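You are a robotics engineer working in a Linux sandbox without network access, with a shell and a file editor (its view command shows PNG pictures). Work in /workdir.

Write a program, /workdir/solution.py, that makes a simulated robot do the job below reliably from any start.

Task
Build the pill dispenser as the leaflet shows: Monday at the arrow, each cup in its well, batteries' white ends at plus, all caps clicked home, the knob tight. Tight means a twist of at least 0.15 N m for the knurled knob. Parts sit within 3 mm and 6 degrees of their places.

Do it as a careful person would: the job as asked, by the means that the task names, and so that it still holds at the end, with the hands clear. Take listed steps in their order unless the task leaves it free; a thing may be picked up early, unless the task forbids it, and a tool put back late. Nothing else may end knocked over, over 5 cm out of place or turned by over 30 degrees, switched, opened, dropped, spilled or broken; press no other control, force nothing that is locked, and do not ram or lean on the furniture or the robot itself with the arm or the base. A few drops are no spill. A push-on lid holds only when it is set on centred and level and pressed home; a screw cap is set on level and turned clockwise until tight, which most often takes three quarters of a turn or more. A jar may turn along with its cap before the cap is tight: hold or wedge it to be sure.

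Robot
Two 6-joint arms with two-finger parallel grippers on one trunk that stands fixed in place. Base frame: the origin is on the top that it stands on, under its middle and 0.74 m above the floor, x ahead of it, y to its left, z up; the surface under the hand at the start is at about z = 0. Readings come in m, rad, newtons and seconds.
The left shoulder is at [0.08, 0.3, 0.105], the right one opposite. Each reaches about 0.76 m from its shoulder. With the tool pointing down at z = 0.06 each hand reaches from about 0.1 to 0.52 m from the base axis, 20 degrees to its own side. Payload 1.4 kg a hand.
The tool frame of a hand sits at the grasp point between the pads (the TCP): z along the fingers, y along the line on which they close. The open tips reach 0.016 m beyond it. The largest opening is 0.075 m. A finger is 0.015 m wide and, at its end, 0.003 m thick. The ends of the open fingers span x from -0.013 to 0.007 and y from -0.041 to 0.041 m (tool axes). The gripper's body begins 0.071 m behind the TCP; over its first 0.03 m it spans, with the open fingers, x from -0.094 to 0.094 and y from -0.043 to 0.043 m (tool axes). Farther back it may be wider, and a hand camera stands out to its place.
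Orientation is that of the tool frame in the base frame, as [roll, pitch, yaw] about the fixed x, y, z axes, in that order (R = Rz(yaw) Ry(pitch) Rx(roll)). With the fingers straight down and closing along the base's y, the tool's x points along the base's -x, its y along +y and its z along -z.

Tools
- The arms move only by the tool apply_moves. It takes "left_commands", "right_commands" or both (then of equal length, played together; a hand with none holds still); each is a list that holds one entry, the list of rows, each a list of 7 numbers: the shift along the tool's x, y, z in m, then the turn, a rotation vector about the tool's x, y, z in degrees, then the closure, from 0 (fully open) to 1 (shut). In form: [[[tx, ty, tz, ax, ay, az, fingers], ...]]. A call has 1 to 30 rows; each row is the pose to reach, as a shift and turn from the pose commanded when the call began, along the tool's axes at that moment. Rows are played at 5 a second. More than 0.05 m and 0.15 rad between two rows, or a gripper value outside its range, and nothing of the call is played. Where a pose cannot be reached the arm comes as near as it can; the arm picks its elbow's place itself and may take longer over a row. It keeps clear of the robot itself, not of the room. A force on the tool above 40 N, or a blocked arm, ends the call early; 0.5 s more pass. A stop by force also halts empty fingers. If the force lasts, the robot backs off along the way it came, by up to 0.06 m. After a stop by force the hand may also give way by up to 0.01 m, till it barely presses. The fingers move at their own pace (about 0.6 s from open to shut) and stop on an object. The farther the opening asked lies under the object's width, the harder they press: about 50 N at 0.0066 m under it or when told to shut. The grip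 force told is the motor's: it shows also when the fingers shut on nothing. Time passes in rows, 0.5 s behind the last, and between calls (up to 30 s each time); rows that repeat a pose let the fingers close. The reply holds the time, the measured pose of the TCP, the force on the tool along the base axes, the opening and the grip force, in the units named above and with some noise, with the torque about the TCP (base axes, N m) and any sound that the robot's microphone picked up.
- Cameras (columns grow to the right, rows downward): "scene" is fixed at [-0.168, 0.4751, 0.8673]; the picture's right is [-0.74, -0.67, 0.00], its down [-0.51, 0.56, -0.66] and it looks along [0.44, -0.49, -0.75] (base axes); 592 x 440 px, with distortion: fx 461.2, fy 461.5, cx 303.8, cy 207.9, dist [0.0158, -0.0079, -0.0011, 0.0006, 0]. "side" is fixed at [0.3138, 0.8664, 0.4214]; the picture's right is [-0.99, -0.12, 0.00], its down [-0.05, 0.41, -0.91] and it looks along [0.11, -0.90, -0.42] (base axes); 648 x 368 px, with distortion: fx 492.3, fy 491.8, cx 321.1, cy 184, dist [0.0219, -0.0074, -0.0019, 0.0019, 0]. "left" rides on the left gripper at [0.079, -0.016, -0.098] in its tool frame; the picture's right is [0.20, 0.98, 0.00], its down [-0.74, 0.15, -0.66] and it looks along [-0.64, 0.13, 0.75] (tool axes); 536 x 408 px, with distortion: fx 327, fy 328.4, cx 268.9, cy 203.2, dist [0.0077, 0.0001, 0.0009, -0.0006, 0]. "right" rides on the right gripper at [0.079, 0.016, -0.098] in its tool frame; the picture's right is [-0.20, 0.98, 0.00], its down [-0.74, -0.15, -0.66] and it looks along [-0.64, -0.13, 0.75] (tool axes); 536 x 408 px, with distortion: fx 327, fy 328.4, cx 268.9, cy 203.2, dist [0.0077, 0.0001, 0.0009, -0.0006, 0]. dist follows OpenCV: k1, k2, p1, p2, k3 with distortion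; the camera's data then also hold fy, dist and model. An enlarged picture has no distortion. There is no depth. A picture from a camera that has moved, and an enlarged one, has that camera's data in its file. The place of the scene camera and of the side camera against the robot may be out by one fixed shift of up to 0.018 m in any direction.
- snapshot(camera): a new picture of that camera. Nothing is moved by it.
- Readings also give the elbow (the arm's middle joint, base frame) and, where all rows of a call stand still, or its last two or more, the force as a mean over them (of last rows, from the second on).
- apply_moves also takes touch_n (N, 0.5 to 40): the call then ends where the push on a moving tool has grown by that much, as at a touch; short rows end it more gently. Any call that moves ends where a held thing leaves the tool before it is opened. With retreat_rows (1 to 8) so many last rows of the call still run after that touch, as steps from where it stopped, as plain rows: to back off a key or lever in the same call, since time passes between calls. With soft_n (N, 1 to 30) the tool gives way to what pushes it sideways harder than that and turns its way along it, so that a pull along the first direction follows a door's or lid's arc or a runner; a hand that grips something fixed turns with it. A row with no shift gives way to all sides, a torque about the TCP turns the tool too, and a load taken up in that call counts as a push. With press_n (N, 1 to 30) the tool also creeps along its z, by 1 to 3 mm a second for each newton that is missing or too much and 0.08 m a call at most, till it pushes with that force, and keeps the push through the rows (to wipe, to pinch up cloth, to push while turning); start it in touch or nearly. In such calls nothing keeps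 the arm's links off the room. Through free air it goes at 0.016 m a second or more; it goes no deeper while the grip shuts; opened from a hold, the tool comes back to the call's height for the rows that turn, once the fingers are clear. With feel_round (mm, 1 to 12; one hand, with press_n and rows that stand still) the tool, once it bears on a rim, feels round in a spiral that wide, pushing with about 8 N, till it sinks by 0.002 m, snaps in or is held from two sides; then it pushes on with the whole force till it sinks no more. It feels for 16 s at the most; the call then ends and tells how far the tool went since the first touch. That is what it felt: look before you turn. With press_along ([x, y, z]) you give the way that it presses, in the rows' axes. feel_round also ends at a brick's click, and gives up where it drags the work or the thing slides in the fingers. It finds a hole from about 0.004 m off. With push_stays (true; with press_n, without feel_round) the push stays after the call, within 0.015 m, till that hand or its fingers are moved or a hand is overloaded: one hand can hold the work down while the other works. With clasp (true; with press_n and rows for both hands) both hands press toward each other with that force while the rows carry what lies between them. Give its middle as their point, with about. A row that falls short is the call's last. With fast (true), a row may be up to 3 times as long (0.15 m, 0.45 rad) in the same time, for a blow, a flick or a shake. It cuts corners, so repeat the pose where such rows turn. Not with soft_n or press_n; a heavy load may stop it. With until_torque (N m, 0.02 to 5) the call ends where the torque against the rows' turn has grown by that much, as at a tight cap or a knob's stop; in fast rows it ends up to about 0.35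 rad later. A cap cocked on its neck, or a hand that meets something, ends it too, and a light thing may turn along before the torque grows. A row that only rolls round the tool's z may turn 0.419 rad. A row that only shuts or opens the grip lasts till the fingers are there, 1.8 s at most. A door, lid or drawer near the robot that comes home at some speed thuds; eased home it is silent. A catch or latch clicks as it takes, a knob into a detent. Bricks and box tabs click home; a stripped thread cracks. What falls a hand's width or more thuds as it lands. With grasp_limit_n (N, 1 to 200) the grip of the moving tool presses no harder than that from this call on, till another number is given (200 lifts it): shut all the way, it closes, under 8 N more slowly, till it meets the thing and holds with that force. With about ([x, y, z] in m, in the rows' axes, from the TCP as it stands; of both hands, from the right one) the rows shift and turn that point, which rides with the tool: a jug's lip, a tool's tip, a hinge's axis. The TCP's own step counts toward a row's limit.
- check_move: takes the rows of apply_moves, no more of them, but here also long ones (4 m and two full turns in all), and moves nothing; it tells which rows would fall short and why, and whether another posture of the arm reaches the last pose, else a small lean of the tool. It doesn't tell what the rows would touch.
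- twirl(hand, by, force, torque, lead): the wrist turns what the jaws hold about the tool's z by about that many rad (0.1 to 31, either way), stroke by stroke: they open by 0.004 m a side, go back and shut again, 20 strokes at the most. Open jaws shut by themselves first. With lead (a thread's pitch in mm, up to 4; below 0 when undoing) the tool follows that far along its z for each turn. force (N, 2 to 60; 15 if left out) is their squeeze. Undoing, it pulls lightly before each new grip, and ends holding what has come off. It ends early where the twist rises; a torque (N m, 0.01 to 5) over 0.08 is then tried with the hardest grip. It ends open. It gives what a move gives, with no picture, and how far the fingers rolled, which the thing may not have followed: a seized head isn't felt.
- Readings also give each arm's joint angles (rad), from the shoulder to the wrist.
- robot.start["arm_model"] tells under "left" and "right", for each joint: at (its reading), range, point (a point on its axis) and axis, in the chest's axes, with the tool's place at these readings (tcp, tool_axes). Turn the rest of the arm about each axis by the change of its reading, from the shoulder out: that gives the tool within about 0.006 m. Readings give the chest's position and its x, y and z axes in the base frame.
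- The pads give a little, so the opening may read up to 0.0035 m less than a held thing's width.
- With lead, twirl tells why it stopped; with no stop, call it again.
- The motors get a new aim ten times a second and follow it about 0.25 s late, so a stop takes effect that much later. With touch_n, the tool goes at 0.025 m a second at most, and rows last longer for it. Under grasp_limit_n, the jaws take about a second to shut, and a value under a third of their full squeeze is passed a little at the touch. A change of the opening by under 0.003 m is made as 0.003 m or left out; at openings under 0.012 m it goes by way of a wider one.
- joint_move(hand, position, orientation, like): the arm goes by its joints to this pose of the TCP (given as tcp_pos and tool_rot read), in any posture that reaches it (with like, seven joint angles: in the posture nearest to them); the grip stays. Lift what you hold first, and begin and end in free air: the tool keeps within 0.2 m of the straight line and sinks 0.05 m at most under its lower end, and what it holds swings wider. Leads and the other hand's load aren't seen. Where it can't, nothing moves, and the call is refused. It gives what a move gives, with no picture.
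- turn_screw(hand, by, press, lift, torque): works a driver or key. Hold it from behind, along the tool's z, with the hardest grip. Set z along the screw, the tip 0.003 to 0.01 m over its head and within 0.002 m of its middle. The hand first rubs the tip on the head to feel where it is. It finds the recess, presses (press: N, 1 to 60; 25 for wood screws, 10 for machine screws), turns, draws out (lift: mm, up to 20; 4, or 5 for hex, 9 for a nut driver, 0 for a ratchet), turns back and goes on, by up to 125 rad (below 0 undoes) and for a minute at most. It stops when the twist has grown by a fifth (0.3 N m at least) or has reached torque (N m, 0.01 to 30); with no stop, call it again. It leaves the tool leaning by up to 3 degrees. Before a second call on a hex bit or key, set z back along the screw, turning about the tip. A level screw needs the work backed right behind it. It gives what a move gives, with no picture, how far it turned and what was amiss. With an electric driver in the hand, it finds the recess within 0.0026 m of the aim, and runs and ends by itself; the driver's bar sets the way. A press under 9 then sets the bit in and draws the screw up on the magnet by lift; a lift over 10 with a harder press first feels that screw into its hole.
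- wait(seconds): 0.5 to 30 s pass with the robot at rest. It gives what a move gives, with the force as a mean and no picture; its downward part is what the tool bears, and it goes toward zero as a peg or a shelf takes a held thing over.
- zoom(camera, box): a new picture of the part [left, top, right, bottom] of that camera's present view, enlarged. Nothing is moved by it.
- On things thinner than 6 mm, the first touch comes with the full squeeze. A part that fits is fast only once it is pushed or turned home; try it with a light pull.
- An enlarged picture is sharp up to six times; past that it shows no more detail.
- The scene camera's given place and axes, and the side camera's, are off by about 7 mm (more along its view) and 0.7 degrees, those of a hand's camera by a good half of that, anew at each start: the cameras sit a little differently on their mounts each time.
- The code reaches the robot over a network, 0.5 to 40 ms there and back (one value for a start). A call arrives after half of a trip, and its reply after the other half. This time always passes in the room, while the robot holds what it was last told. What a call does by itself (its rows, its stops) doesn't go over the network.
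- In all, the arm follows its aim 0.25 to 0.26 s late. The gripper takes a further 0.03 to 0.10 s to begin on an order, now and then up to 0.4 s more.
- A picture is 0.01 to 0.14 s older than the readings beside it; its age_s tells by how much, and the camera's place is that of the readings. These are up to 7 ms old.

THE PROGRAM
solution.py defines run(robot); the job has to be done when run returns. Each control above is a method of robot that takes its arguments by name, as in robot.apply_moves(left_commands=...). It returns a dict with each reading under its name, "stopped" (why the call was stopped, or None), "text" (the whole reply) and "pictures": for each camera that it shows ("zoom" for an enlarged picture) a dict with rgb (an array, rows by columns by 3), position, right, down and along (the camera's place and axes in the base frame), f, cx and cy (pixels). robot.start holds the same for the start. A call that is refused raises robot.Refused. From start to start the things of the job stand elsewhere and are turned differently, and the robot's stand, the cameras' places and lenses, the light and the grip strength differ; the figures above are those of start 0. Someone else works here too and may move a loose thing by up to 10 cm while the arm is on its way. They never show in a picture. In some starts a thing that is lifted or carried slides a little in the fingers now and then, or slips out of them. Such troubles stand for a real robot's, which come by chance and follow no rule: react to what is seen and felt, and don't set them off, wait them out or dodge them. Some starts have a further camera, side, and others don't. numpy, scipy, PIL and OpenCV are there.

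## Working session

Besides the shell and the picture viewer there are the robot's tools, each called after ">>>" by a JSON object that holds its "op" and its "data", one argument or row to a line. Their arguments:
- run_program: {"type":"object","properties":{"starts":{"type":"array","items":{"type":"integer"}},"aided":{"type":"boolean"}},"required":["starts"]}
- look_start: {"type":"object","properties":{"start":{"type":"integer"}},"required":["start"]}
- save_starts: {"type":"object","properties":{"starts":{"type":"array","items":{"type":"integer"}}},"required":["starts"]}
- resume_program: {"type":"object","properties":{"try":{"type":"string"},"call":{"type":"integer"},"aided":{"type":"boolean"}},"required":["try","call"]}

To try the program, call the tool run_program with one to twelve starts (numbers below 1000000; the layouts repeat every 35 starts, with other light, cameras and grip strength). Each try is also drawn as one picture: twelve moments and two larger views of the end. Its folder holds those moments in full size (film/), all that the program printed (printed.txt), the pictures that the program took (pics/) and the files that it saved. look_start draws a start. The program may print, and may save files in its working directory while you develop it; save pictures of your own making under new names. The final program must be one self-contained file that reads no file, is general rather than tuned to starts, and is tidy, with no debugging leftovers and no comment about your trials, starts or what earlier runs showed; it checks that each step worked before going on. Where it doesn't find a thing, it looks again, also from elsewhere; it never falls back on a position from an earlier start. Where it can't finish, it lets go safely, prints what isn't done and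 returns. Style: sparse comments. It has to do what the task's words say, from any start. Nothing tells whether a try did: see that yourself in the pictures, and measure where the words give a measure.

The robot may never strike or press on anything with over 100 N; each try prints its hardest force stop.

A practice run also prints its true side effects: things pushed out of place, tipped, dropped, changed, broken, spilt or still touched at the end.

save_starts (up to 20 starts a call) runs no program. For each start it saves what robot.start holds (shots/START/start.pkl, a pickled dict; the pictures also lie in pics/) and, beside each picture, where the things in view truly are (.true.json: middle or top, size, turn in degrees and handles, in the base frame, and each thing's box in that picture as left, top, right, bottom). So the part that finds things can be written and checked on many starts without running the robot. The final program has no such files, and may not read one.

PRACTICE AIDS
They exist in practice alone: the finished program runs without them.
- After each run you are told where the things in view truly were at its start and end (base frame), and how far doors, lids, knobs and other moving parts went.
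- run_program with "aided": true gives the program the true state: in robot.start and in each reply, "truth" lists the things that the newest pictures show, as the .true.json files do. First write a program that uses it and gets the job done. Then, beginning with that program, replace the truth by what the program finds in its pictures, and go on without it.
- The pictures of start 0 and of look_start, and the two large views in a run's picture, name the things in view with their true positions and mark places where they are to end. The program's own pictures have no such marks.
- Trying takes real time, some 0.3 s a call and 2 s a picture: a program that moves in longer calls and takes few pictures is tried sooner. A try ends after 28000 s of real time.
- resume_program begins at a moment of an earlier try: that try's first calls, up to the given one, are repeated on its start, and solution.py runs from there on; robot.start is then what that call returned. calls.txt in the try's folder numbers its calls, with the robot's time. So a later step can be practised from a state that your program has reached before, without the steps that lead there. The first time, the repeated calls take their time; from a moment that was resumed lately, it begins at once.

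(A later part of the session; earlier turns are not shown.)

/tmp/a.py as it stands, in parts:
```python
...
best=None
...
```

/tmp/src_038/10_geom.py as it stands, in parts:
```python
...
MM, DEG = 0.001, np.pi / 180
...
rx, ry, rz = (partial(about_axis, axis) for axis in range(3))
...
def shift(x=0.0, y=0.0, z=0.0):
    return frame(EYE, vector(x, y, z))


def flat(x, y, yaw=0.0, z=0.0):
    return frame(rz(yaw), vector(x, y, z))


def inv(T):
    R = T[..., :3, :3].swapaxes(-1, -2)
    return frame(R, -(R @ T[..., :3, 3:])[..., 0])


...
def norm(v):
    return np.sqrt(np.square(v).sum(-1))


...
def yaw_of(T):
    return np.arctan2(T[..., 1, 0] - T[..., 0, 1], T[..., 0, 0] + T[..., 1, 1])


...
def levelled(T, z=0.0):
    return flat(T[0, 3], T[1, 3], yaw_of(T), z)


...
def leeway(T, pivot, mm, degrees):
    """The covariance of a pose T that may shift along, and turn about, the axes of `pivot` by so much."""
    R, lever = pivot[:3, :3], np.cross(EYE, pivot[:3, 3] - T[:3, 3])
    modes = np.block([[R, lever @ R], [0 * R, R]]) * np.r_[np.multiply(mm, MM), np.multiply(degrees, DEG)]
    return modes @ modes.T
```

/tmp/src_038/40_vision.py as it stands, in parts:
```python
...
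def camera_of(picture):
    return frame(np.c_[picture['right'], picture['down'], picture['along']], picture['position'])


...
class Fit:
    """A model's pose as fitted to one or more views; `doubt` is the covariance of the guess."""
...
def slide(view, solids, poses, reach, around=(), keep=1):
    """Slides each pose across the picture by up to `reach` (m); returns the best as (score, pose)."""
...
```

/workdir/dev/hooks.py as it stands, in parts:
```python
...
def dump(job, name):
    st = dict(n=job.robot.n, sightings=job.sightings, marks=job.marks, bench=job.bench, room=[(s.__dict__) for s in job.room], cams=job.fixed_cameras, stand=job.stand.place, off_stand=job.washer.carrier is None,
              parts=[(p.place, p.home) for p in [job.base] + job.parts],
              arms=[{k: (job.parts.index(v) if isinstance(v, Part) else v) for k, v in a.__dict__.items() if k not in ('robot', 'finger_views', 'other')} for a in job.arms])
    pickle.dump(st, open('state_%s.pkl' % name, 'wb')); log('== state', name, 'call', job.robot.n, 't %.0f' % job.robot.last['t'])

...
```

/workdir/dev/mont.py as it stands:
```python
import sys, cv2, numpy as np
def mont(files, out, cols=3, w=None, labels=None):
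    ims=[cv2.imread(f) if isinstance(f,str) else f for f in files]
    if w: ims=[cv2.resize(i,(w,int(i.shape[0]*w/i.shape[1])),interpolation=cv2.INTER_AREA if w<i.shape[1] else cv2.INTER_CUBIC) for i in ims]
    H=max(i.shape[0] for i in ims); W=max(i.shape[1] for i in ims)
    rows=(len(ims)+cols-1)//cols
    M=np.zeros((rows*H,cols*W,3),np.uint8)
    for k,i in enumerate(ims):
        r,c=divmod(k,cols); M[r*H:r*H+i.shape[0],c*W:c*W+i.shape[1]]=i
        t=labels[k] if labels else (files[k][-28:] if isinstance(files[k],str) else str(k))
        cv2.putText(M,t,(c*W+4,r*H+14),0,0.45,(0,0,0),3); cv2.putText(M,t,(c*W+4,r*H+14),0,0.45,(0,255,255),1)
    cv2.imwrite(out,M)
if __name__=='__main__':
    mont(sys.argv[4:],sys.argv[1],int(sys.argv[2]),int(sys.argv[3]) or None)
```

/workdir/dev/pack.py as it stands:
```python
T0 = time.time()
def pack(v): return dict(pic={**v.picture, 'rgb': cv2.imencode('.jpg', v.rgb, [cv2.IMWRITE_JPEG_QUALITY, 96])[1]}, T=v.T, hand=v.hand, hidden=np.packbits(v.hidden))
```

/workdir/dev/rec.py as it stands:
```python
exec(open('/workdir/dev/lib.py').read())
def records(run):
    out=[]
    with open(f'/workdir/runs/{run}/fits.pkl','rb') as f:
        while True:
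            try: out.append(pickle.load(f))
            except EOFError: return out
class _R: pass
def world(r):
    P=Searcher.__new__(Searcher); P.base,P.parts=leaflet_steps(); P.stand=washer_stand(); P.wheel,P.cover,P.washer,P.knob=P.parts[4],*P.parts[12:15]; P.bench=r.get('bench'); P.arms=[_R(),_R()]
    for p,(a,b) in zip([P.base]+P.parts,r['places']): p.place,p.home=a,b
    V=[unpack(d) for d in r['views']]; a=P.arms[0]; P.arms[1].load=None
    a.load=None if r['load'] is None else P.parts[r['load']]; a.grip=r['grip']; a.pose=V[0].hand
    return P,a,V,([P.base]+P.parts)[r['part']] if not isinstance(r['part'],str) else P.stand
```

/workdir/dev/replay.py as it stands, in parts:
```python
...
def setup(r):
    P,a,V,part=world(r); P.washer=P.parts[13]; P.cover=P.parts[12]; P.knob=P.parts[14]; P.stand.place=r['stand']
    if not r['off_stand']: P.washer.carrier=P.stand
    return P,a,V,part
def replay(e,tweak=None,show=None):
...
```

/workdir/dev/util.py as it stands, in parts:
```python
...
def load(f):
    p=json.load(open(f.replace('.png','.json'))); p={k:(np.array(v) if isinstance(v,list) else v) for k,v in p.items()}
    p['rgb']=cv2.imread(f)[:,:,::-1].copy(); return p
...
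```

View /workdir/v/a.png

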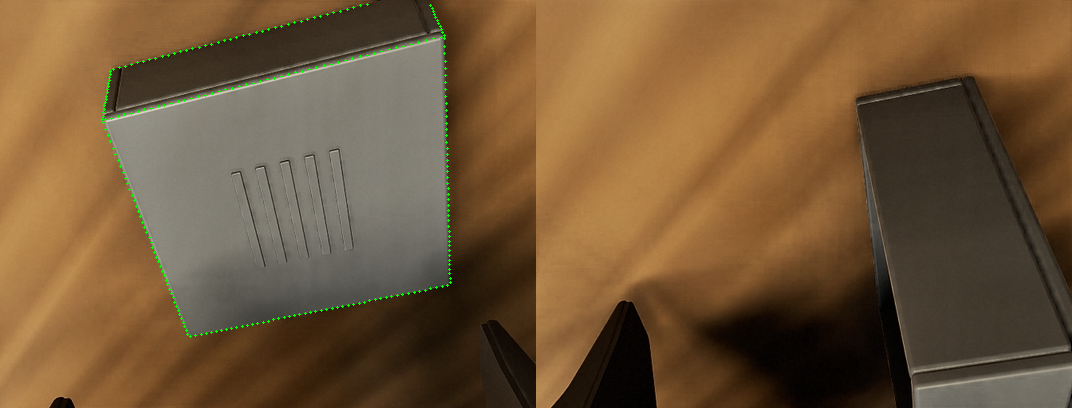

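```bash
cd /workdir && cat src/75_search.py; ls runs/042_start16*/fit_*batteryhatch.jpg | head -8
```

```text
SURE, LIKELY = 0.5, 0.33


class Searcher(Watcher):
    """Finds things whose place is not known."""

    def __init__(self, robot):
        super().__init__(robot)
        self.lost = set()
        self.fixed_cameras = {camera: picture['rgb'].shape[1::-1] for camera, picture in robot.start['pictures'].items()
                              if camera in ('scene', 'side')}

    def overview(self, camera):
        """A picture from a fixed camera."""
        reply = self.robot.zoom(camera=camera, box=[0, 0, *self.fixed_cameras[camera]])
        return self.without_arms(View(reply['pictures']['zoom']))

    def find_bench(self, view):
        """Places the bench by its leaflet, with slack for the fixed camera's error."""
        poses = flat(*np.meshgrid([0.42, 0.52, 0.62], np.arange(-0.5, 0.51, 0.1))).reshape(-1, 4, 4)
        fits = [Fit([view], LEAFLET, T, leeway(T, T, [30, 30, 0.2], [0.1, 0.1, 3]) + leeway(T, view.T, [5] * 3, [0.5] * 3),
                    reach=10) for _, T in slide(view, LEAFLET, poses, 0.08, keep=6)]
        best = max(fits, key=lambda fit: fit.score * np.sqrt(fit.count), default=None)
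        if best is not None and best.score > 0.45:
            self.bench = levelled(best.T)
            self.room = MOUNTINGS + [solid for slack in ((0, 0), (-0.035, -0.03), (-0.035, 0.03))
                                     for solid in placed(BENCH, self.bench @ shift(*slack))]

    def refit_bench(self, views):
        views = [view for view in views if len(Edges(view, LEAFLET, self.bench)) > 25]
        doubt, T = leeway(self.bench, self.bench, [20, 20, 0.5], [0.05, 0.05, 2]), self.bench
        for reach in (24, 16, 8):
            fit = Fit(views, LEAFLET, self.bench, doubt, reach=reach, start=T)
            T = fit.T
        if fit.score > 0.35:
            self.bench = levelled(T)
            self.room = MOUNTINGS + placed(BENCH, self.bench)

    def table(self):
        """Points of the table on which parts may lie, and how likely each is to hold one."""
        grid = vector(*np.meshgrid(np.arange(-0.53, 0.15, 0.03), np.arange(-0.52, 0.57, 0.03)), 0.015).reshape(-1, 3)
        cells = apply(self.bench, grid)
        inner = (abs(grid[:, :2] - [-0.2, 0.02]) < [0.26, 0.47]).all(1)
        free = distance_to(MOUNTINGS + placed(BENCH, self.bench), cells, 0.01) > 0
        return cells[free], np.where(inner, 1.0, 0.25)[free]

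    def shown(self, view, cells):
        """Which cells a view shows well."""
        sight_lines = cells + np.linspace(0.05, 0.6, 12)[:, None, None] * (view.eye - cells)
        free = distance_to(MOUNTINGS + placed(LEAFLET, self.bench), sight_lines, 0.02).min(0) > 0.005
        return free & self.in_sight(view, apply(inv(view.T), cells), view.eye - cells) & view.shows(view.pixel(cells), 0)

    @staticmethod
    def in_sight(lens, local, away):
        share = (lens.f * local[..., :2] / np.maximum(local[..., 2:], 1e-3) + lens.centre) / lens.size
        beside_fingers = abs(share[..., 0] - 0.5) > 0.9 * (share[..., 1] - 0.25)
        return (abs(share - 0.5) < 0.44).all(-1) & beside_fingers & (norm(away) < 0.55) & (unit(away)[..., 2] > 0.5)

    def sweep(self, cells, weights):
        """Yields views from the free hands, each time of the weightiest cells that have not been seen yet."""
        closeness = np.exp(-(norm(cells[:, None] - cells) / 0.12) ** 2)
        arm = None
        while weights.sum() > 1:
            aim = (closeness @ weights * (weights > 0)).argmax()
            options = []
            for seer in (seer for seer in self.arms if seer.load is None):
                T, cost = self.viewpoints(seer, cells[aim], (0.25, 0.32, 0.4, 0.5), (-30, -15, 0, 15), (-20, 0, 20))
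                if len(T):
                    camera = T @ seer.mount()
                    seen = self.in_sight(Camera(seer.lens, np.eye(4)), apply(inv(camera), cells), camera[:, None, :3, 3] - cells)
                    cost = 0.3 * cost - seen @ weights / (closeness[aim] @ weights) + 0.15 * self.random.random(len(T))
                    options.append((cost.min() + 0.4 * (seer is not arm), seer, T[cost.argmin()]))
            weights = weights * (1 - 0.7 * closeness[aim])
            if options:
                _, arm, T = min(options, key=lambda option: option[0])
                try:
                    self.give_way(arm)
                    self.travel(arm, T, 0.004)
                except NoWay:
                    continue
                view = self.without_arms(arm.view())
                weights = weights * ~self.shown(view, cells)
                yield view

    def examine(self, view, part, point):
        """Tries the part with its patch at that point; returns how well it fits, and its pose."""
        _, radius, middle = part.patch
        count = int(min(1500 * part.radius, 35) / part.turns) + 1 if part.turns else 1
        poses = flat(*point[:2], np.arange(count) / count * 2 * np.pi / max(part.turns, 1), point[2]) @ shift(*-middle)
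        solids, around, finds = self.whole(part), self.things([part]), [(0.0, None)]
        for vote, T in slide(view, solids, poses, 0.65 * radius, around, 2):
            if vote < 0.15:
                continue
            if part is self.base:
                fit = self.loose_fit(view, solids, T, around)
            else:
                doubt = leeway(T, T, [8, 8, 0.2], [0.1, 0.1, 6 * bool(part.turns) + 0.01])
                fit = Fit([view], solids, T, doubt + leeway(T, view.T, [1] * 3, [0.3] * 3), around, 6)
            shown = view.shows(view.pixel(apply(fit.T, part.corners))).mean() / (0.6 if part is self.base else 0.85)
            finds.append((fit.score * min(shown, 1) * colour_match(view, part, fit.T), levelled(fit.T, T[2, 3])))
        return max(finds, key=lambda find: find[0])

    def plausible(self, view, middle, level, footprint):
        """Whether there is room to stand on that level, and nothing known is between the camera and `middle`."""
        solids = MOUNTINGS + placed(BENCH, self.bench) + self.things()
        sight_line = middle + np.linspace(0.003, 0.3, 100)[:, None] * unit(view.eye - middle)
        free = distance_to(solids, np.r_[vector(*footprint.T[:2], level + 2 * MM), sight_line], 0.01).min() > 0
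        if level > MM:
            return free and distance_to(solids, vector(*middle[:2], level - MM), 0.01) < 0
        return free and (abs(apply(inv(self.bench), middle)[:2] - [-0.2, 0.02]) < [0.38, 0.62]).all()

    def allot(self, finds, parts):
        """Shares the sites of the finds out among the parts so that they fit best in all; returns the least score."""
        sites, best = [], {}
        for score, name, T, view in sorted(finds, key=lambda find: -find[0]):
            part = next((part for part in parts if part.name == name), None)
            if any(twin.name == name and twin.pose is not None and norm((twin.pose - T)[:2, 3]) < 0.025 for twin in self.parts):
                continue
            if part and self.plausible(view, apply(T, part.patch[2]), T[2, 3], apply(T, 0.7 * part.balls[:, :3])):
                near = [k for k, site in enumerate(sites) if norm(site - T[:2, 3]) < 0.028]
                sites += [] if near else [T[:2, 3]]
                best.setdefault((near[0] if near else len(sites) - 1, name), (score, T))
        table = np.array([[best.get((k, part.name), [0])[0] for k in range(len(sites) + len(parts))] for part in parts])
        rows, columns = linear_sum_assignment(table, maximize=True)
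        for part, k in zip(parts, columns):
            part.place = best.get((k, part.name), (0, None))[1]
        return table[rows, columns].min()

    def spot(self, views, parts, levels=(0.0,)):
        """Looks for these parts in one view after the other, and returns the views; those not found get no place."""
        groups = [[part for part in parts if (part.radius > 0.06) == large] for large in (True, False)]
        finds, used = [], []
        for view in views:
            least = 1
            used.append(view)
            for part in parts:
                part.place = None
            for group in filter(None, groups):
                for part, level in itertools.product({part.name: part for part in group}.values(), levels):
                    settled = [apply(T, part.patch[2]) for score, name, T, _ in finds if name == part.name and score > 0.65]
                    points = [p for p in patches(view, part.patch, level) if self.plausible(view, p, level, p[None])
                              and all(norm(p - earlier) > 1.2 * part.patch[1] for earlier in settled)]
                    for point in points[:3] if part.radius < 0.06 or not settled else []:
                        score, T = self.examine(view, part, point)
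                        finds += [(score, part.name, T, view)] * int(score > LIKELY)
                least = min(least, self.allot(finds, group))
            if least > SURE:
                break
        return used

    def find(self, part):
        """Looks for one part round its last place, also on top of wide things; failing that, for all loose parts."""
        cells, weights = self.table()
        near = 0 if part.place is None else norm(cells[:, :2] - part.place[:2, 3]) < 0.12 + part.radius / 2
        tops = {round(s.T[2, 3] + s.z[1], 3) for s in self.things([part]) if s.reach > 0.04 + part.radius and not s.bore}
        overviews = map(self.overview, self.fixed_cameras if part is self.base else ())
        self.spot(itertools.chain(overviews, self.sweep(cells, 0.1 * weights + near)), [part], {0.0, STAND} | tops)
        if part.place is None and part is not self.base:
            self.spot(self.sweep(cells, weights), self.loose_parts())
        if part.place is None:
            raise InVain(f'the {part.name} is not to be found')

    def locate(self, part):
        """Finds a part again if it was missed."""
        if part in self.lost or part.place is None:
            self.find(part)
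            self.lost.discard(part)
            if part is self.base:
                self.inspect(part)

    def loose_parts(self):
        return [part.carrier or part for part in self.parts if not part.home and not self.holder(part)]

    def survey(self):
        """Finds the bench and the base, learns the arms' errors there, and finds the parts."""
        for camera in [*self.fixed_cameras] * 2:
            if self.bench is None:
                self.find_bench(self.overview(camera))
            for arm in self.arms:
                self.rest(arm)
        if self.bench is None:
            raise Trouble('the leaflet is not to be found')
        self.find(self.base)
        album = []
        for arm in self.arms:
            album += self.calibrate(arm, self.base)
            for view in album:
                view.T = view.arm.pose_at(view.q) @ view.arm.mount()
            self.refit_bench(album)
        cells, weights = self.table()
        for view in album:
            weights = weights * (1 - 0.7 * self.shown(view, cells))
        self.refit_bench(self.spot(itertools.chain(album, self.sweep(cells, weights)), self.loose_parts()))
runs/042_start164/fit_329a_batteryhatch.jpg
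runs/042_start164/fit_344a_batteryhatch.jpg
runs/042_start164/fit_353a_batteryhatch.jpg
runs/042_start164/fit_369a_batteryhatch.jpg
runs/042_start164/fit_415a_batteryhatch.jpg
runs/042_start164/fit_426a_batteryhatch.jpg
runs/042_start164/fit_438a_batteryhatch.jpg
runs/042_start165/fit_446a_batteryhatch.jpg
```

```bash
cd /workdir && python dev/mont.py v/m.png 4 400 runs/042_start164/fit_{329,344,415,426}a_batteryhatch.jpg $(for s in 165 166 167 168; do ls runs/042_start$s/fit_*batteryhatch.jpg | head -1; done); grep -h "refit battery hatch" runs/04[12]_*/log.txt | awk '{print $5}' | sort -n | head -20 | tr '\n' ' '; echo; for d in runs/04[12]_*; do grep -m1 "refit battery hatch" $d/log.txt; done
```

```text
0.39 0.39 0.40 0.42 0.43 0.46 0.46 0.46 0.48 0.48 0.48 0.49 0.50 0.50 0.51 0.51 0.52 0.53 0.54 0.54 
  333 refit battery hatch 0.69 n 245 [  1.2   4.7   2.3 | -0.2  0.3   0.9]
  391 refit battery hatch 0.52 n 214 [  4.5  -1.2   1.8 |  0.3 -0.1  -0.1]
  407 refit battery hatch 0.76 n 199 [  3.4   0.5   1.0 |  0.1  0.3   0.0]
  394 refit battery hatch 0.69 n 209 [  1.2   1.2  -0.9 |  0.1  0.2   0.9]
  417 refit battery hatch 0.71 n 172 [  0.9  -3.9   1.3 |  0.0 -0.0  -1.4]
  322 refit battery hatch 0.66 n 223 [ -0.6   1.5   1.6 | -0.0  0.1   0.1]
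  345 refit battery hatch 0.63 n 214 [ -1.1   0.0   2.2 |  0.1  0.1  -0.3]
  401 refit battery hatch 0.69 n 206 [ -1.5   1.1   0.6 |  0.2  0.1   0.5]
  361 refit battery hatch 0.74 n 199 [ -0.6   2.7  -0.6 |  0.2  0.1   0.2]
  436 refit battery hatch 0.69 n 211 [ -1.2  -0.1   2.9 |  0.4  0.2  -0.2]
  427 refit battery hatch 0.64 n 233 [  0.9   1.9   4.1 |  0.4  0.2   0.2]
  329 refit battery hatch 0.67 n 223 [  0.7   1.7   3.6 |  0.2  0.2   0.0]
  423 refit battery hatch 0.67 n 204 [ -0.5  -1.8   5.1 |  0.0  0.2  -0.2]
  329 refit battery hatch 0.70 n 162 [ -2.3  -1.1   1.2 | -0.1  0.2   0.1]
  446 refit battery hatch 0.78 n 144 [ -4.3   0.9  -0.6 | -0.0  0.0   0.0]
  439 refit battery hatch 0.67 n 228 [  1.4   4.1   9.4 |  0.0 -0.2   0.7]
  346 refit battery hatch 0.65 n 228 [  6.3  -2.8  -2.2 |  0.1  0.1  -0.4]
  327 refit battery hatch 0.64 n 249 [ -0.6   1.2   1.4 | -0.1  0.1  -0.1]
  499 refit battery hatch 0.56 n 240 [  2.7  11.1   6.9 |  0.5 -0.0  -0.0]
  397 refit battery hatch 0.85 n 187 [-11.8  -3.0  -3.1 |  0.1  0.1   0.2]
  464 refit battery hatch 0.62 n 216 [  5.5  -3.8   0.8 |  0.0 -0.3  -0.2]
  428 refit battery hatch 0.87 n 233 [  1.0   2.3  -1.4 |  0.0  0.2  -0.0]
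  480 refit battery hatch 0.57 n 209 [  2.3   4.5   1.9 |  0.1  0.1   0.1]
  326 refit battery hatch 0.76 n 223 [  0.5  -2.2   3.3 | -0.5  0.3  -0.2]
```

View /workdir/v/m.png

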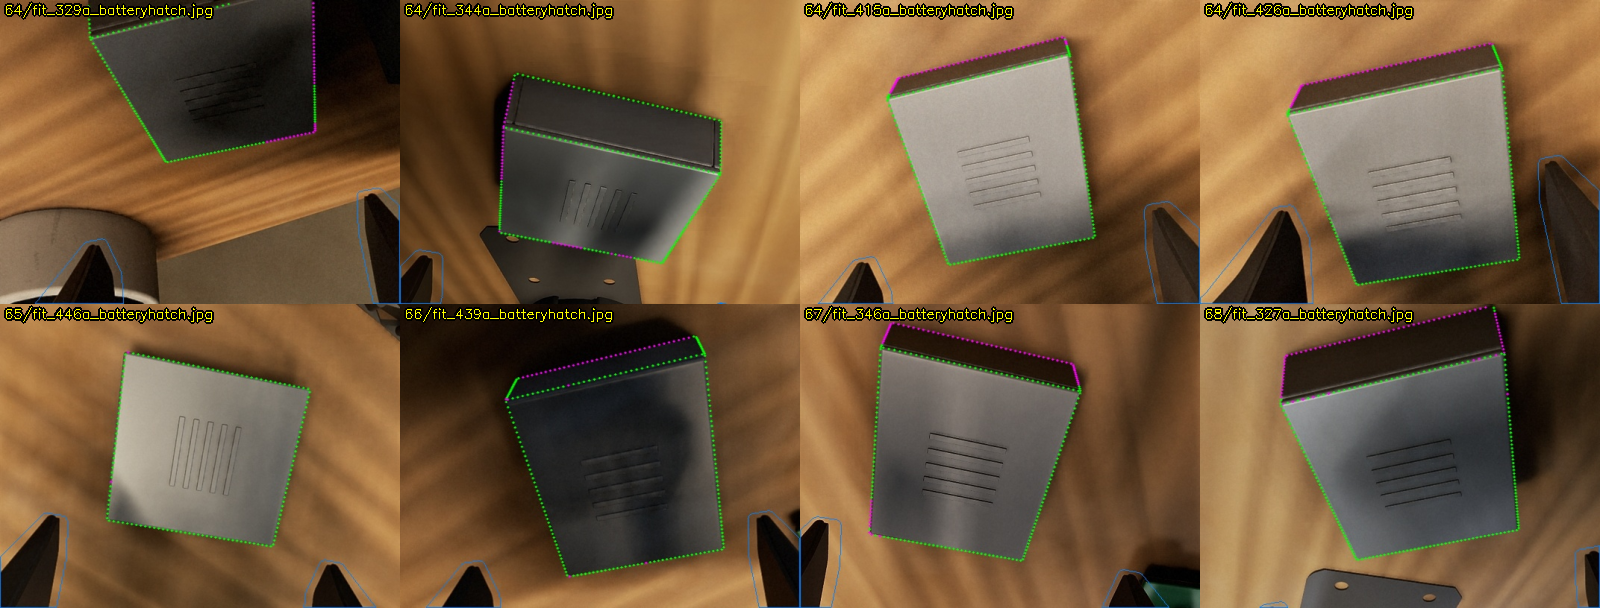

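```bash
cd /workdir && export OMP_NUM_THREADS=1 OPENBLAS_NUM_THREADS=1 && cat >> /tmp/a.py <<'EOF'
print('--- wrong-way fit')
def refit(v,hand,part,guess,mm,degrees,height,around=[],lean=0.1):
    solids=part.solids
    doubt = leeway(guess, hand, [0.6] * 3, [0.25] * 3) + leeway(guess, guess, [mm, mm, height], [lean, lean, degrees])
    starts=[guess]; turns=np.array([0,-1,1])*degrees*DEG
    starts += [T for _, T in slide(v, solids, guess @ flat(0, 0, turns), 2.5 * mm * MM, around)]
    fits = [Fit([v], solids, guess, doubt, around, 12, start) for start in starts]
    return Fit([v], solids, guess, doubt, around, 6, max(fits, key=lambda fit: fit.score).T)
hand=camera_of(a)@inv(mount)
for turn in (0,90):
  for off in ((0,0,0),(4,0,0),(0,-6,0),(0,-6,-4)):
    g=best.T@shift(*np.array(off)*MM)@flat(0,0,turn*DEG)
    f=refit(v,hand,h,g,6,6,3)
    print(turn,off,'%.2f'%f.score,f.count,(inv(best.T)@f.T)[:3,3]/MM, yaw_of(inv(best.T)@f.T)/DEG)
EOF
python /tmp/a.py | tail -9; ls dev; sed -n 1,60p dev/replay.py 2>/dev/null
```

```text
--- wrong-way fit
0 (0, 0, 0) 0.78 252 [-0. -0. -0.] -0.002759979272290933
0 (4, 0, 0) 0.78 252 [ 0. -0. -0.] -0.0028903034447905597
0 (0, -6, 0) 0.78 252 [-0. -0. -0.] -0.0007032284051130321
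0 (0, -6, -4) 0.78 252 [ 0. -0. -0.] -0.00150534264703974
90 (0, 0, 0) 0.41 247 [ 3.3 -3.4  0.8] 89.9559475444489
90 (4, 0, 0) 0.54 233 [  9.9  -7.9 -15.4] 89.85865930451384
90 (0, -6, 0) 0.54 233 [  9.9  -7.9 -15.4] 89.86570105835465
90 (0, -6, -4) 0.41 244 [ 4.2 -4.  -1.3] 89.94680031455822
Pbase.pkl
armerr.pkl
ba0.py
base0.py
basemodel.py
baseviews.pkl
benches.pkl
benches.py
build.sh
cases.pkl
cfg.py
e1.py
e2.py
e3.py
e4.py
fake.py
hooks.py
inject.py
inject_plan.txt
jointexp.py
jointexp2.py
k0.py
lay.py
lib.py
map.py
mont.py
names.py
pack.py
plan_test.py
rec.py
replay.py
selfdata.pkl
slides.py
snapstat.py
solution_045.py.txt
src_old
stat.py
sub.py
t.py
t1.py
t10.py
t11.py
t12.py
t13.py
t14.py
t15.py
t16.py
t17.py
t18.py
t19.py
t2.py
t20.py
t21.py
t22.py
t23.py
t24.py
t25.py
t26.py
t3.py
t30.py
t31.py
t32.py
t33.py
t34.py
t4.py
t5.py
t6.py
t7.py
t8.py
t9.py
tiltstat.py
trace.py
truthmap.py
tune.py
twist.py
util.py
vdata.py
why.sh
x1.py
x10.py
x11.py
x12.py
x13.py
x14.py
x15.py
x2.py
x3.py
x4.py
x5.py
x6.py
x7.py
x8.py
x9.py
"""Replays the chain of fits of recorded episodes with the present models."""
exec(open('/workdir/dev/rec.py').read())
exec(open('/workdir/dev/pack.py').read()) if 'unpack' not in globals() else None
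def episodes(prefixes):
    out=[]
    for d in sorted(sum([glob.glob('/workdir/runs/%s_*'%p) for p in prefixes],[])):
        if not os.path.exists(d+'/fits.pkl'): continue
        R=[r for r in records(os.path.basename(d)) if not (r['kind']=='refit' and r['part']==14 and r['args'][1]==2 and r['args'][2]==0.01 and len(r['args'])==3)]
        for i,r in enumerate(R):
            if r['kind']=='refit' and r['args'][1]==6 and len(r['views'])==1 and i+6<len(R):
                e=R[i:i+7]
                if [x['kind'] for x in e]==['refit']*3+['grip','refit']*2 and e[1]['args'][1]==2.1 and e[2]['args'][1]==0.3 and (e[2]['part']==15 or e[6]['rel'] is not None and e[4]['rel'] is not None):
                    out.append((os.path.basename(d),e))
    return out
def setup(r):
    P,a,V,part=world(r); P.washer=P.parts[13]; P.cover=P.parts[12]; P.knob=P.parts[14]; P.stand.place=r['stand']
    if not r['off_stand']: P.washer.carrier=P.stand
    return P,a,V,part
def replay(e,tweak=None,show=None):
    def S(r):
        x=setup(r)
        if tweak: tweak(x[0])
        return x
    P,a,V,thing=S(e[0]); f1=P.refit(a,V,thing,*e[0]['args'])
    P,a,V2,thing=S(e[1]); g=levelled(f1.T,f1.T[2,3]); f2=P.refit(a,V2,thing,g,*e[1]['args'][1:])
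    P,a,V3,part=S(e[2]); pose=levelled(f2.T,f2.T[2,3])@(shift(z=STAND) if thing.name=='washer stand' else np.eye(4)); v=V3[0]
    pose=shift(*-(inv(v.hand)@pose)[1,3]*v.hand[:3,1])@pose
    f3=P.refit(a,V3,part,pose,*e[2]['args'][1:]); grip=inv(v.hand)@f3.T; errs=[]; scores=[f1.score,f2.score,f3.score]; ims=[(V[0],f1),(V2[0],f2),(v,f3)]
    for g,b in (e[3:5],e[5:7]):
        P,a,V,part=S(g); a.grip=grip; f=P.refit_grip(a,V[0],0.4,0.5); P.sight_grip(a,V[0]); grip=a.grip; scores.append(f.score); ims.append((V[0],f))
        P,a,V,host=S(b); a.grip=grip; h=P.refit(a,V,host,*b['args']); scores.append(h.score); ims.append((V[-1],h))
        seen=V[-1].hand@grip; true=h.T@b['rel']; d=(seen-true)[:3,3]; ray=unit(seen[:3,3]-V[-1].eye); fw=unit(ray*[1,1,0])
        errs.append([d@fw,d@np.cross(UP,fw),d[2]])
    if show: return ims
    return np.r_[f1.T[2,3],f2.T[2,3],np.ravel(errs)]/MM,np.array(scores)
def kind(e):
    k=e[2]['part']; return {1:'battery',2:'battery',3:'lens',4:'hatch',5:'wheel',13:'cover',14:'washer',15:'knob',16:'lid'}.get(k,'cup')
def table(E,tweak=None,each=False):
    r=[replay(e,tweak) for _,e in E]; X=np.array([x for x,_ in r]); Sc=np.array([s for _,s in r])
    if each:
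        for (n,e),x,s in zip(E,X,Sc): print('   ',n,e[0]['n'],x.round(1),s.round(2))
    return X,Sc
if __name__=='__main__':
    E=episodes(sys.argv[1].split(','))
    for k in sys.argv[2].split(','):
        X,Sc=table([x for x in E if kind(x[1])==k][:40],each=len(sys.argv)>3)
        print('%-8s n%d z1 z2 | fwd side z | fwd side z'%(k,len(X)),X.mean(0).round(1),'sd',X.std(0).round(1),Sc.mean(0).round(2),flush=True)
```

```bash
cd /workdir && sed -n 80,300p src/40_vision.py
```

```text
            near, upright = near[first], abs(T[2, 2]) > 0.7
            depth[near], which[near] = t[first], k
            colour[near] = solid.colour * np.where(end[first] == upright, 1.0, 0.62)[:, None]
    return depth, which, colour


class Edges:
    """The visible edge points of a model at a pose, each with the colour step expected across it."""

    def __init__(self, view, solids, T, around=(), spacing=6.0, border=3):
        scene = placed(solids, T)
        pieces, owner = [np.zeros((3, 0, 3))], []
        for k, solid in enumerate(scene):
            S = solid.T
            distance = view.depth(S[:3, 3] + S[:3, 2] * solid.z.mean())
            if solid.edges and distance > 0.03:
                rims = solid.rims(apply(inv(S), view.eye), spacing * distance / view.f) @ S[:3, :3].T
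                rims[:2] += S[:3, 3]
                pieces.append(rims)
                owner += [k] * rims.shape[1]
        sharp, points, along = np.concatenate(pieces, 1)
        pixels = view.pixel(points)
        index = np.flatnonzero(view.shows(pixels, border) & (view.depth(points) > 0.03))
        sharp, owner, pixels = sharp[index], np.array(owner, int)[index], pixels[index]
        normals = unit(view.pixel(points[index] + along[index] * 1e-4) - pixels)[:, ::-1] * [1, -1]
        distance = view.depth(sharp)
        aside = normals * (0.2 * MM * view.f / distance)[:, None]
        rays = view.rays(np.r_[view.pixel(sharp) + aside, view.pixel(sharp) - aside])
        depth, which, colour = (np.stack(np.split(a, 2)) for a in cast(scene + list(around), view.eye, rays))
        either = np.array(['e' in solid.edges for solid in solids])[owner]
        step = np.where(either[:, None], [0.25, 0, 0], tones(colour[0]) - tones(colour[1]))
        curve = np.sqrt(0.5 * MM * np.array([solid.radius for solid in solids]))[owner]
        free = depth > distance - 1.5 * MM - curve * (which == owner)
        keep = (which == owner).any(0) & free.all(0) & (norm(step) > 0.12)
        self.local, self.pixels, self.normals = apply(inv(T), points[index[keep]]), pixels[keep], normals[keep]
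        self.contrast, self.tint, self.either = norm(step[keep]), unit(step[keep]), either[keep]
        self.view = view

    def __len__(self):
        return len(self.local)

    def measure(self, reach):
        """Offsets (px) and strengths (0 to 1) of the likeliest edges along each normal."""
        view, steps = self.view, np.arange(-reach - 2, reach + 3)
        line = self.pixels[:, None] + steps[None, :, None] * self.normals[:, None]
        along = self.normals[:, None, ::-1] * [1.5, -1.5]
        profile = sum(view.sample(view.tones, line + k * along) for k in (-1.5, -0.5, 0.5, 1.5)) / 4
        change = profile[:, 2:] - profile[:, :-2]
        size = norm(change)
        agree = np.clip((change * self.tint[:, None]).sum(2) / (size + 1e-6), self.either[:, None], 1)[:, 1:-1]
        before, here, after = size[:, :-2], size[:, 1:-1], size[:, 2:]
        peak = (here > before) & (here >= after) & view.shows(line[:, 2:-2], 1)
        light = 1 - 22 * np.exp(-profile[:, 2:-2, 0] / 0.6)
        clear = (here / (0.13 * self.contrast[:, None] * light ** 2 + 0.04)) ** 4
        strength = clear / (1 + clear) * (0.15 + 0.85 * agree ** 1.5) * peak
        offset = steps[2:-2] + np.clip(0.5 * (before - after) / np.minimum(before - 2 * here + after, -1e-6), -1, 1)
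        best = np.argsort(-strength, 1)[:, :4]
        self.offsets, self.strengths = np.take_along_axis(offset, best, 1), np.take_along_axis(strength, best, 1)

    def misses(self, T, blur):
        """At pose T: how far the picture's edges lie off (px), how much each counts, and the slopes by a step of T."""
        view, points = self.view, apply(T, self.local)
        moved = ((view.pixel(points) - self.pixels) * self.normals).sum(1)
        off = self.offsets - moved[:, None]
        weight = self.strengths * np.exp(-0.5 * (off / blur) ** 2)
        total = weight.sum(1)
        c = (points - view.eye) @ view.T[:3, :3]
        slope = np.c_[self.normals, -(self.normals * c[:, :2]).sum(1) / c[:, 2]] * view.f / c[:, 2:] @ view.T[:3, :3].T
        return ((weight * off).sum(1) / (total + 1e-9), np.minimum(total, 1),
                np.c_[slope, np.cross(points - T[:3, 3], slope)])


class Fit:
    """A model's pose as fitted to one or more views; `doubt` is the covariance of the guess."""

    def __init__(self, views, solids, guess, doubt, around=(), reach=8, start=None):
        prior = np.linalg.inv(doubt)
        T = guess if start is None else start
        self.T, self.score, self.count, self.doubt, self.edges = T, 0.0, 0, doubt, []
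        for blurs in ((reach * 0.7, reach * 0.5, reach * 0.35, reach * 0.25), (2.0, 1.6, 1.2, 1.0, 0.9, 0.9)):
            edges = [e for e in (Edges(view, solids, T, around) for view in views) if len(e)]
            if sum(map(len, edges)) < 6:
                return
            for e in edges:
                e.measure(int(np.ceil(blurs[0] * 1.5)) + 1)
            for blur in blurs:
                for _ in range(2):
                    miss, weight, slope = map(np.concatenate, zip(*(e.misses(T, max(blur, 1.0)) for e in edges)))
                    scaled = slope.T * weight / (4 + blur ** 2)
                    info = scaled @ slope + prior
                    T = nudged(T, np.linalg.solve(info, scaled @ miss + prior @ between(T, guess)))
        self.T, self.doubt, self.edges = T, np.linalg.inv(info), edges
        weight = np.concatenate([e.misses(T, 1.5)[1] for e in edges])
        self.score, self.count = weight.mean(), len(weight)


def slide(view, solids, poses, reach, around=(), keep=1):
    """Slides each pose across the picture by up to `reach` (m); returns the best as (score, pose)."""
    middle = poses[0][:3, 3] + poses[0][:3, 2] * solids[0].z[1]
    scale = view.f / max(view.depth(middle), 0.05)
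    shrink = int(np.clip(max(scale * 1.2 * MM, scale * reach / 36), 1, 8) + 0.5)
    n = int(np.ceil(scale * reach / shrink))
    height, width = view.size[::-1] // shrink
    small = cv2.resize(view.tones[:height * shrink, :width * shrink], (width, height), interpolation=cv2.INTER_AREA)
    small = cv2.GaussianBlur(small, (0, 0), 0.8)
    rise = np.concatenate([cv2.Sobel(small, -1, 1, 0, scale=0.25), cv2.Sobel(small, -1, 0, 1, scale=0.25)], 2)
    rise[view.hidden[:height * shrink:shrink, :width * shrink:shrink] > 0] = 0
    rise = np.pad(rise, ((n + 1, n + 1), (n + 1, n + 1), (0, 0)))
    busy = 1 / (np.sqrt((rise ** 2).sum(2)) + 1e-4)
    far = np.hypot(*np.mgrid[-n:n + 1, -n:n + 1]) / (n + 1)
    results = []
    for T in poses:
        edges = Edges(view, solids, T, around, spacing=max(4.0, 2.5 * shrink))
        if len(edges) < 6:
            continue
        chosen = np.unique(np.linspace(0, len(edges) - 1, 160).astype(int))
        votes = np.zeros((2 * n + 1, 2 * n + 1), np.float32)
        filters = (edges.normals[:, :, None] * edges.tint[:, None]).reshape(-1, 6).astype(np.float32)
        for k in chosen:
            u, v = np.round((edges.pixels[k] + 0.5) / shrink + 0.5).astype(int)
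            window = np.s_[v:v + 2 * n + 1, u:u + 2 * n + 1]
            along = rise[window] @ filters[k]
            along = np.maximum(along, -along * edges.either[k])
            votes += np.minimum(along / (0.3 * edges.contrast[k]), 1) * (along * busy[window]) ** 2
        votes *= (1 - 0.15 * far ** 2) / len(chosen)
        v, u = np.unravel_index(votes.argmax(), votes.shape)
        centre = apply(T, edges.local).mean(0)
        target = view.ground(view.pixel(centre) + (np.array([u, v]) - n) * shrink, centre[2])
        results.append((float(votes.max()), shift(*(target - centre)) @ T))
    return sorted(results, key=lambda r: -r[0])[:keep]


def likeness(view, points, colour):
    """How near the picture's colour at these points is to that colour, from 0 to 1."""
    off = (view.sample(view.tones, view.pixel(points)) - tones(colour)) * [0.5, 1, 1]
    return np.exp(-(off ** 2).sum(-1) / 0.3 ** 2)


def colour_match(view, part, T):
    """How well the hue and the mottle of a part's patch are borne out, from 0 to 1."""
    colour, radius, middle = part.patch
    points = apply(T, middle + rz(np.arange(60) * 2.4)[:, :, 0] * np.linspace(0.1, 0.7, 60)[:, None] * radius)
    seen, wanted = view.sample(view.tones, view.pixel(points)[None])[0, :, 1:] @ [1, 1j], tones(colour)[1:] @ [1, 1j]
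    if part.mottle is None:
        return np.exp(-(max(abs(seen - wanted).mean() - 0.17, 0) / 0.15) ** 2) if part.radius < 0.06 else 1.0
    strongest = seen[np.argsort(-abs(seen - 0.2 - 0.4j))[:24]].mean()
    uneven = max(abs(seen.std() / abs(strongest) - part.mottle) - 0.06, 0)
    return np.exp(-(np.angle(strongest / wanted) / (16 * DEG)) ** 2 - (uneven / 0.15) ** 2)


def patches(view, patch, level):
    """The places over that level where the picture shows a patch of that colour and size, the likeliest first."""
    colour, radius, middle = patch
    step = radius / 4
    grid = vector(*np.meshgrid(np.arange(-0.08, 0.72, step), np.arange(-0.96, 0.96, step)), level + middle[2])
    away = view.eye - grid
    seen = view.shows(view.pixel(grid)) & (view.depth(grid) > 0.05) & (away[..., 2] > 0.45 * norm(away))
    like, ring = likeness(view, grid, colour) * seen, np.hypot(*np.mgrid[-7:8, -7:8])
    inner, outer = (cv2.filter2D(like, -1, mask / mask.sum()) for mask in (ring <= 3.7, abs(ring - 6.2) < 1))
    contrast = inner - outer
    peak = (contrast > 0.12) & (contrast == cv2.dilate(contrast, np.ones((9, 9))))
    return grid[peak][np.argsort(-contrast[peak])[:12]]
```

```bash
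cd /workdir && export OMP_NUM_THREADS=1 OPENBLAS_NUM_THREADS=1 && cat dev/rec.py | head -40; cat > /tmp/b.py <<'EOF'
import sys
__name__='x'
exec(open('/workdir/dev/replay.py').read())
want=sys.argv[2].split(',')
for d in sorted(sum([glob.glob('/workdir/runs/%s_*'%p) for p in sys.argv[1].split(',')],[])):
    if not os.path.exists(d+'/fits.pkl'): continue
    for r in records(os.path.basename(d)):
        k={1:'battery',2:'battery',4:'hatch',5:'wheel'}.get(r['part'])
        if k in want and r['kind']=='refit' and r['args'][1]==6 and len(r['views'])==1:
            P,a,V,thing=setup(r); g=r['args'][0]
            turns={'battery':[0,180],'hatch':[0,90],'wheel':np.arange(7)*360/7}[k]
            t0=time.process_time()
            F=[P.refit(a,V,thing,g@flat(0,0,t*DEG),*r['args'][1:]) for t in turns]
            j=1+int(np.argmax([f.score for f in F[1:]]))
            print(k,os.path.basename(d),r['n'],'%.2f n%d z%.1f | %.2f n%d z%.1f | diff %.2f'%(F[0].score,F[0].count,F[0].T[2,3]/MM,F[j].score,F[j].count,F[j].T[2,3]/MM,F[0].score-F[j].score),'cpu %.1f'%(time.process_time()-t0),flush=True)
EOF
sed -i '1a import time' /tmp/b.py
(timeout 500 python /tmp/b.py 038,041,042 hatch,wheel > /tmp/b1.txt 2>&1 &) ; timeout 500 python /tmp/b.py 038,041,042 battery > /tmp/b2.txt 2>&1; sleep 5; for k in hatch wheel; do grep ^$k /tmp/b1.txt | sort -k13 -n | head -12;  grep -c ^$k /tmp/b1.txt; done; sort -k13 -n /tmp/b2.txt | head -14; wc -l /tmp/b2.txt; tail -3 /tmp/b1.txt
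```

```text
exec(open('/workdir/dev/lib.py').read())
def records(run):
    out=[]
    with open(f'/workdir/runs/{run}/fits.pkl','rb') as f:
        while True:
            try: out.append(pickle.load(f))
            except EOFError: return out
class _R: pass
def world(r):
    P=Searcher.__new__(Searcher); P.base,P.parts=leaflet_steps(); P.stand=washer_stand(); P.wheel,P.cover,P.washer,P.knob=P.parts[4],*P.parts[12:15]; P.bench=r.get('bench'); P.arms=[_R(),_R()]
    for p,(a,b) in zip([P.base]+P.parts,r['places']): p.place,p.home=a,b
    V=[unpack(d) for d in r['views']]; a=P.arms[0]; P.arms[1].load=None
    a.load=None if r['load'] is None else P.parts[r['load']]; a.grip=r['grip']; a.pose=V[0].hand
    return P,a,V,([P.base]+P.parts)[r['part']] if not isinstance(r['part'],str) else P.stand
hatch 038_start122 518 0.57 n246 z5.5 | 0.53 n237 z-6.4 | diff 0.03 cpu 0.2
hatch 041_start143 391 0.50 n214 z1.2 | 0.38 n216 z-4.2 | diff 0.12 cpu 0.2
hatch 038_start106 412 0.77 n199 z-0.8 | 0.58 n186 z-21.7 | diff 0.19 cpu 0.2
hatch 041_start151 482 0.69 n194 z0.6 | 0.50 n181 z-20.1 | diff 0.19 cpu 0.1
hatch 038_start111 496 0.54 n223 z2.8 | 0.35 n226 z-0.6 | diff 0.20 cpu 0.2
hatch 038_start114 410 0.61 n206 z5.6 | 0.40 n192 z-4.8 | diff 0.21 cpu 0.1
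hatch 038_start123 392 0.58 n209 z0.7 | 0.34 n213 z-1.5 | diff 0.24 cpu 0.2
hatch 041_start150 394 0.64 n209 z-1.2 | 0.40 n218 z1.1 | diff 0.24 cpu 0.2
hatch 038_start118 398 0.58 n214 z-1.8 | 0.33 n223 z0.0 | diff 0.25 cpu 0.2
hatch 038_start105 475 0.66 n239 z4.2 | 0.41 n235 z-0.7 | diff 0.26 cpu 0.2
hatch 038_start112 582 0.63 n233 z0.8 | 0.32 n238 z3.1 | diff 0.30 cpu 0.2
hatch 038_start120 330 0.73 n233 z0.9 | 0.43 n245 z2.5 | diff 0.30 cpu 0.2
19
wheel 038_start123 473 0.77 n549 z4.6 | 0.64 n549 z4.5 | diff 0.14 cpu 1.2
wheel 038_start125 710 0.73 n444 z-2.1 | 0.59 n443 z-2.1 | diff 0.14 cpu 1.1
wheel 041_start148 488 0.69 n606 z-1.7 | 0.54 n606 z-1.6 | diff 0.14 cpu 1.2
wheel 038_start105 559 0.74 n461 z-2.7 | 0.59 n465 z-2.6 | diff 0.15 cpu 1.3
wheel 038_start109 533 0.77 n558 z-1.1 | 0.62 n554 z-1.1 | diff 0.15 cpu 1.2
wheel 038_start122 599 0.77 n593 z2.0 | 0.62 n590 z2.0 | diff 0.15 cpu 1.3
wheel 038_start125 673 0.75 n456 z-2.3 | 0.60 n456 z-2.4 | diff 0.15 cpu 1.2
wheel 038_start118 720 0.72 n471 z-3.3 | 0.56 n471 z-3.3 | diff 0.16 cpu 1.2
wheel 041_start142 419 0.81 n611 z-0.2 | 0.65 n613 z-0.3 | diff 0.16 cpu 1.5
wheel 041_start150 479 0.82 n593 z-2.7 | 0.67 n592 z-2.7 | diff 0.16 cpu 1.2
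wheel 038_start112 729 0.77 n564 z-1.1 | 0.61 n568 z-1.1 | diff 0.17 cpu 1.3
wheel 038_start106 499 0.82 n614 z-2.1 | 0.64 n612 z-2.3 | diff 0.18 cpu 1.4
16
battery 041_start151 111 0.76 n132 z-3.7 | 0.79 n90 z-6.3 | diff -0.02 cpu 0.2
battery 038_start109 217 0.00 n0 z0.0 | 0.00 n0 z0.0 | diff 0.00 cpu 0.0
battery 038_start125 404 0.00 n116 z-0.0 | 0.00 n115 z-0.0 | diff -0.00 cpu 0.1
battery 042_start165 91 0.63 n163 z1.7 | 0.49 n149 z-1.7 | diff 0.14 cpu 0.2
battery 038_start125 214 0.48 n81 z9.8 | 0.33 n89 z12.1 | diff 0.15 cpu 0.1
battery 041_start156 228 0.64 n127 z3.0 | 0.44 n116 z-0.1 | diff 0.20 cpu 0.2
battery 038_start118 142 0.65 n137 z2.4 | 0.44 n133 z-3.2 | diff 0.21 cpu 0.2
battery 041_start142 97 0.66 n118 z0.8 | 0.45 n117 z0.3 | diff 0.21 cpu 0.1
battery 041_start161 93 0.62 n118 z2.3 | 0.42 n120 z1.8 | diff 0.21 cpu 0.1
battery 042_start164 98 0.63 n141 z2.1 | 0.43 n130 z-4.3 | diff 0.21 cpu 0.1
battery 038_start112 248 0.53 n160 z2.2 | 0.31 n159 z-2.0 | diff 0.22 cpu 0.1
battery 038_start112 268 0.66 n153 z-0.4 | 0.44 n148 z-0.2 | diff 0.22 cpu 0.1
battery 041_start154 172 0.68 n145 z1.8 | 0.45 n134 z-4.9 | diff 0.22 cpu 0.2
battery 038_start105 248 0.79 n99 z-4.0 | 0.56 n111 z-7.9 | diff 0.23 cpu 0.1
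100 /tmp/b2.txt
wheel 041_start150 479 0.82 n593 z-2.7 | 0.67 n592 z-2.7 | diff 0.16 cpu 1.2
hatch 041_start151 417 0.69 n172 z1.2 | 0.36 n147 z-0.3 | diff 0.34 cpu 0.1
hatch 041_start151 482 0.69 n194 z0.6 | 0.50 n181 z-20.1 | diff 0.19 cpu 0.1
```

```bash
cd /workdir && export OMP_NUM_THREADS=1 OPENBLAS_NUM_THREADS=1 && sleep 20; for k in hatch wheel; do grep ^$k /tmp/b1.txt | awk '{print $(NF-2), $0}' | sort -n | head -5;  grep -c ^$k /tmp/b1.txt; done; cat > /tmp/c.py <<'EOF'
import sys,time
__name__='x'
exec(open('/workdir/dev/replay.py').read())
rng=np.random.default_rng(0); out=[]
for d in sorted(sum([glob.glob('/workdir/runs/%s_*'%p) for p in sys.argv[1].split(',')],[])):
    if not os.path.exists(d+'/fits.pkl'): continue
    for r in records(os.path.basename(d)):
        if r['kind']=='refit' and r['args'][1]==6 and len(r['views'])==1:
            k={1:'battery',2:'battery',3:'lens',4:'hatch',5:'wheel',13:'cover',14:'washer',15:'knob',16:'lid','washer stand':'stand'}.get(r['part'],'cup')
            if k=='cup' and rng.random()<0.75: continue
            P,a,V,thing=setup(r); g=r['args'][0]
            f0=P.refit(a,V,thing,g,*r['args'][1:])
            if f0.score<0.28: continue
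            for dist in (20,30,45):
              for _ in range(2):
                s=shift(*rz(rng.uniform(0,6.283))[:,0]*dist*MM)
                f=P.refit(a,V,thing,s@levelled(f0.T,g[2,3]),*r['args'][1:])
                out.append((k,dist,f0.score,f.score,f.count,f0.count,*((f.T-f0.T)[:3,3]/MM)))
pickle.dump(out,open('/tmp/c_%s.pkl'%sys.argv[1],'wb'))
EOF
(timeout 550 python /tmp/c.py 041 &) ; timeout 550 python /tmp/c.py 042; sleep 8; python - <<'EOF'
import pickle,glob,numpy as np
o=sum([pickle.load(open(f,'rb')) for f in glob.glob('/tmp/c_*.pkl')],[])
for k in sorted({x[0] for x in o}):
    X=np.array([x[1:] for x in o if x[0]==k]); s='%-8s right %.2f..%.2f med %.2f '%(k,X[:,1].min(),np.percentile(X[:,1],10),np.median(X[:,1]))
    for d in (20,30,45):
        Y=X[X[:,0]==d]; bad=np.linalg.norm(Y[:,5:8],axis=1)>4; acc=(Y[:,2]>=0.28)&(Y[:,3]>=20)
        s+=' | %d: n%d ok %d wrong %d max %.2f'%(d,len(Y),(acc&~bad).sum(),(acc&bad).sum(),Y[bad,2].max() if bad.any() else 0)
    print(s)
EOF
```

```text
0.03 hatch 038_start122 518 0.57 n246 z5.5 | 0.53 n237 z-6.4 | diff 0.03 cpu 0.2
0.05 hatch 041_start161 436 0.65 n209 z2.8 | 0.61 n196 z-17.0 | diff 0.05 cpu 0.2
0.11 hatch 042_start166 439 0.61 n228 z9.2 | 0.50 n213 z-9.5 | diff 0.11 cpu 0.2
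0.12 hatch 041_start143 391 0.50 n214 z1.2 | 0.38 n216 z-4.2 | diff 0.12 cpu 0.2
0.17 hatch 042_start149 423 0.63 n204 z5.2 | 0.46 n192 z-5.0 | diff 0.17 cpu 0.1
43
0.13 wheel 041_start163 412 0.81 n586 z2.2 | 0.68 n587 z2.2 | diff 0.13 cpu 1.1
0.14 wheel 038_start123 473 0.77 n549 z4.6 | 0.64 n549 z4.5 | diff 0.14 cpu 1.2
0.14 wheel 038_start125 710 0.73 n444 z-2.1 | 0.59 n443 z-2.1 | diff 0.14 cpu 1.1
0.14 wheel 041_start148 488 0.69 n606 z-1.7 | 0.54 n606 z-1.6 | diff 0.14 cpu 1.2
0.14 wheel 042_start164 500 0.78 n529 z1.0 | 0.64 n528 z1.0 | diff 0.14 cpu 1.2
38
battery  right 0.58..0.64 med 0.75  | 20: n118 ok 101 wrong 15 max 0.68 | 30: n118 ok 2 wrong 55 max 0.56 | 45: n118 ok 0 wrong 10 max 0.36
cover    right 0.46..0.53 med 0.57  | 20: n76 ok 76 wrong 0 max 0.00 | 30: n76 ok 63 wrong 0 max 0.13 | 45: n76 ok 26 wrong 0 max 0.22
cup      right 0.46..0.62 med 0.69  | 20: n82 ok 81 wrong 0 max 0.10 | 30: n82 ok 1 wrong 0 max 0.23 | 45: n82 ok 0 wrong 0 max 0.21
hatch    right 0.50..0.58 med 0.66  | 20: n60 ok 44 wrong 8 max 0.37 | 30: n60 ok 3 wrong 24 max 0.51 | 45: n60 ok 0 wrong 11 max 0.37
knob     right 0.57..0.60 med 0.68  | 20: n58 ok 55 wrong 3 max 0.43 | 30: n58 ok 8 wrong 3 max 0.44 | 45: n58 ok 0 wrong 0 max 0.14
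lens     right 0.60..0.72 med 0.81  | 20: n54 ok 48 wrong 1 max 0.34 | 30: n54 ok 3 wrong 2 max 0.30 | 45: n54 ok 0 wrong 0 max 0.22
lid      right 0.63..0.68 med 0.74  | 20: n52 ok 45 wrong 5 max 0.56 | 30: n52 ok 3 wrong 24 max 0.44 | 45: n52 ok 0 wrong 0 max 0.25
stand    right 0.71..0.73 med 0.78  | 20: n48 ok 31 wrong 6 max 0.73 | 30: n48 ok 0 wrong 6 max 0.62 | 45: n48 ok 0 wrong 4 max 0.72
washer   right 0.87..0.87 med 0.87  | 20: n2 ok 1 wrong 1 max 0.86 | 30: n2 ok 0 wrong 0 max 0.08 | 45: n2 ok 0 wrong 0 max 0.04
wheel    right 0.68..0.70 med 0.80  | 20: n52 ok 52 wrong 0 max 0.00 | 30: n52 ok 26 wrong 1 max 0.30 | 45: n52 ok 0 wrong 0 max 0.25
```

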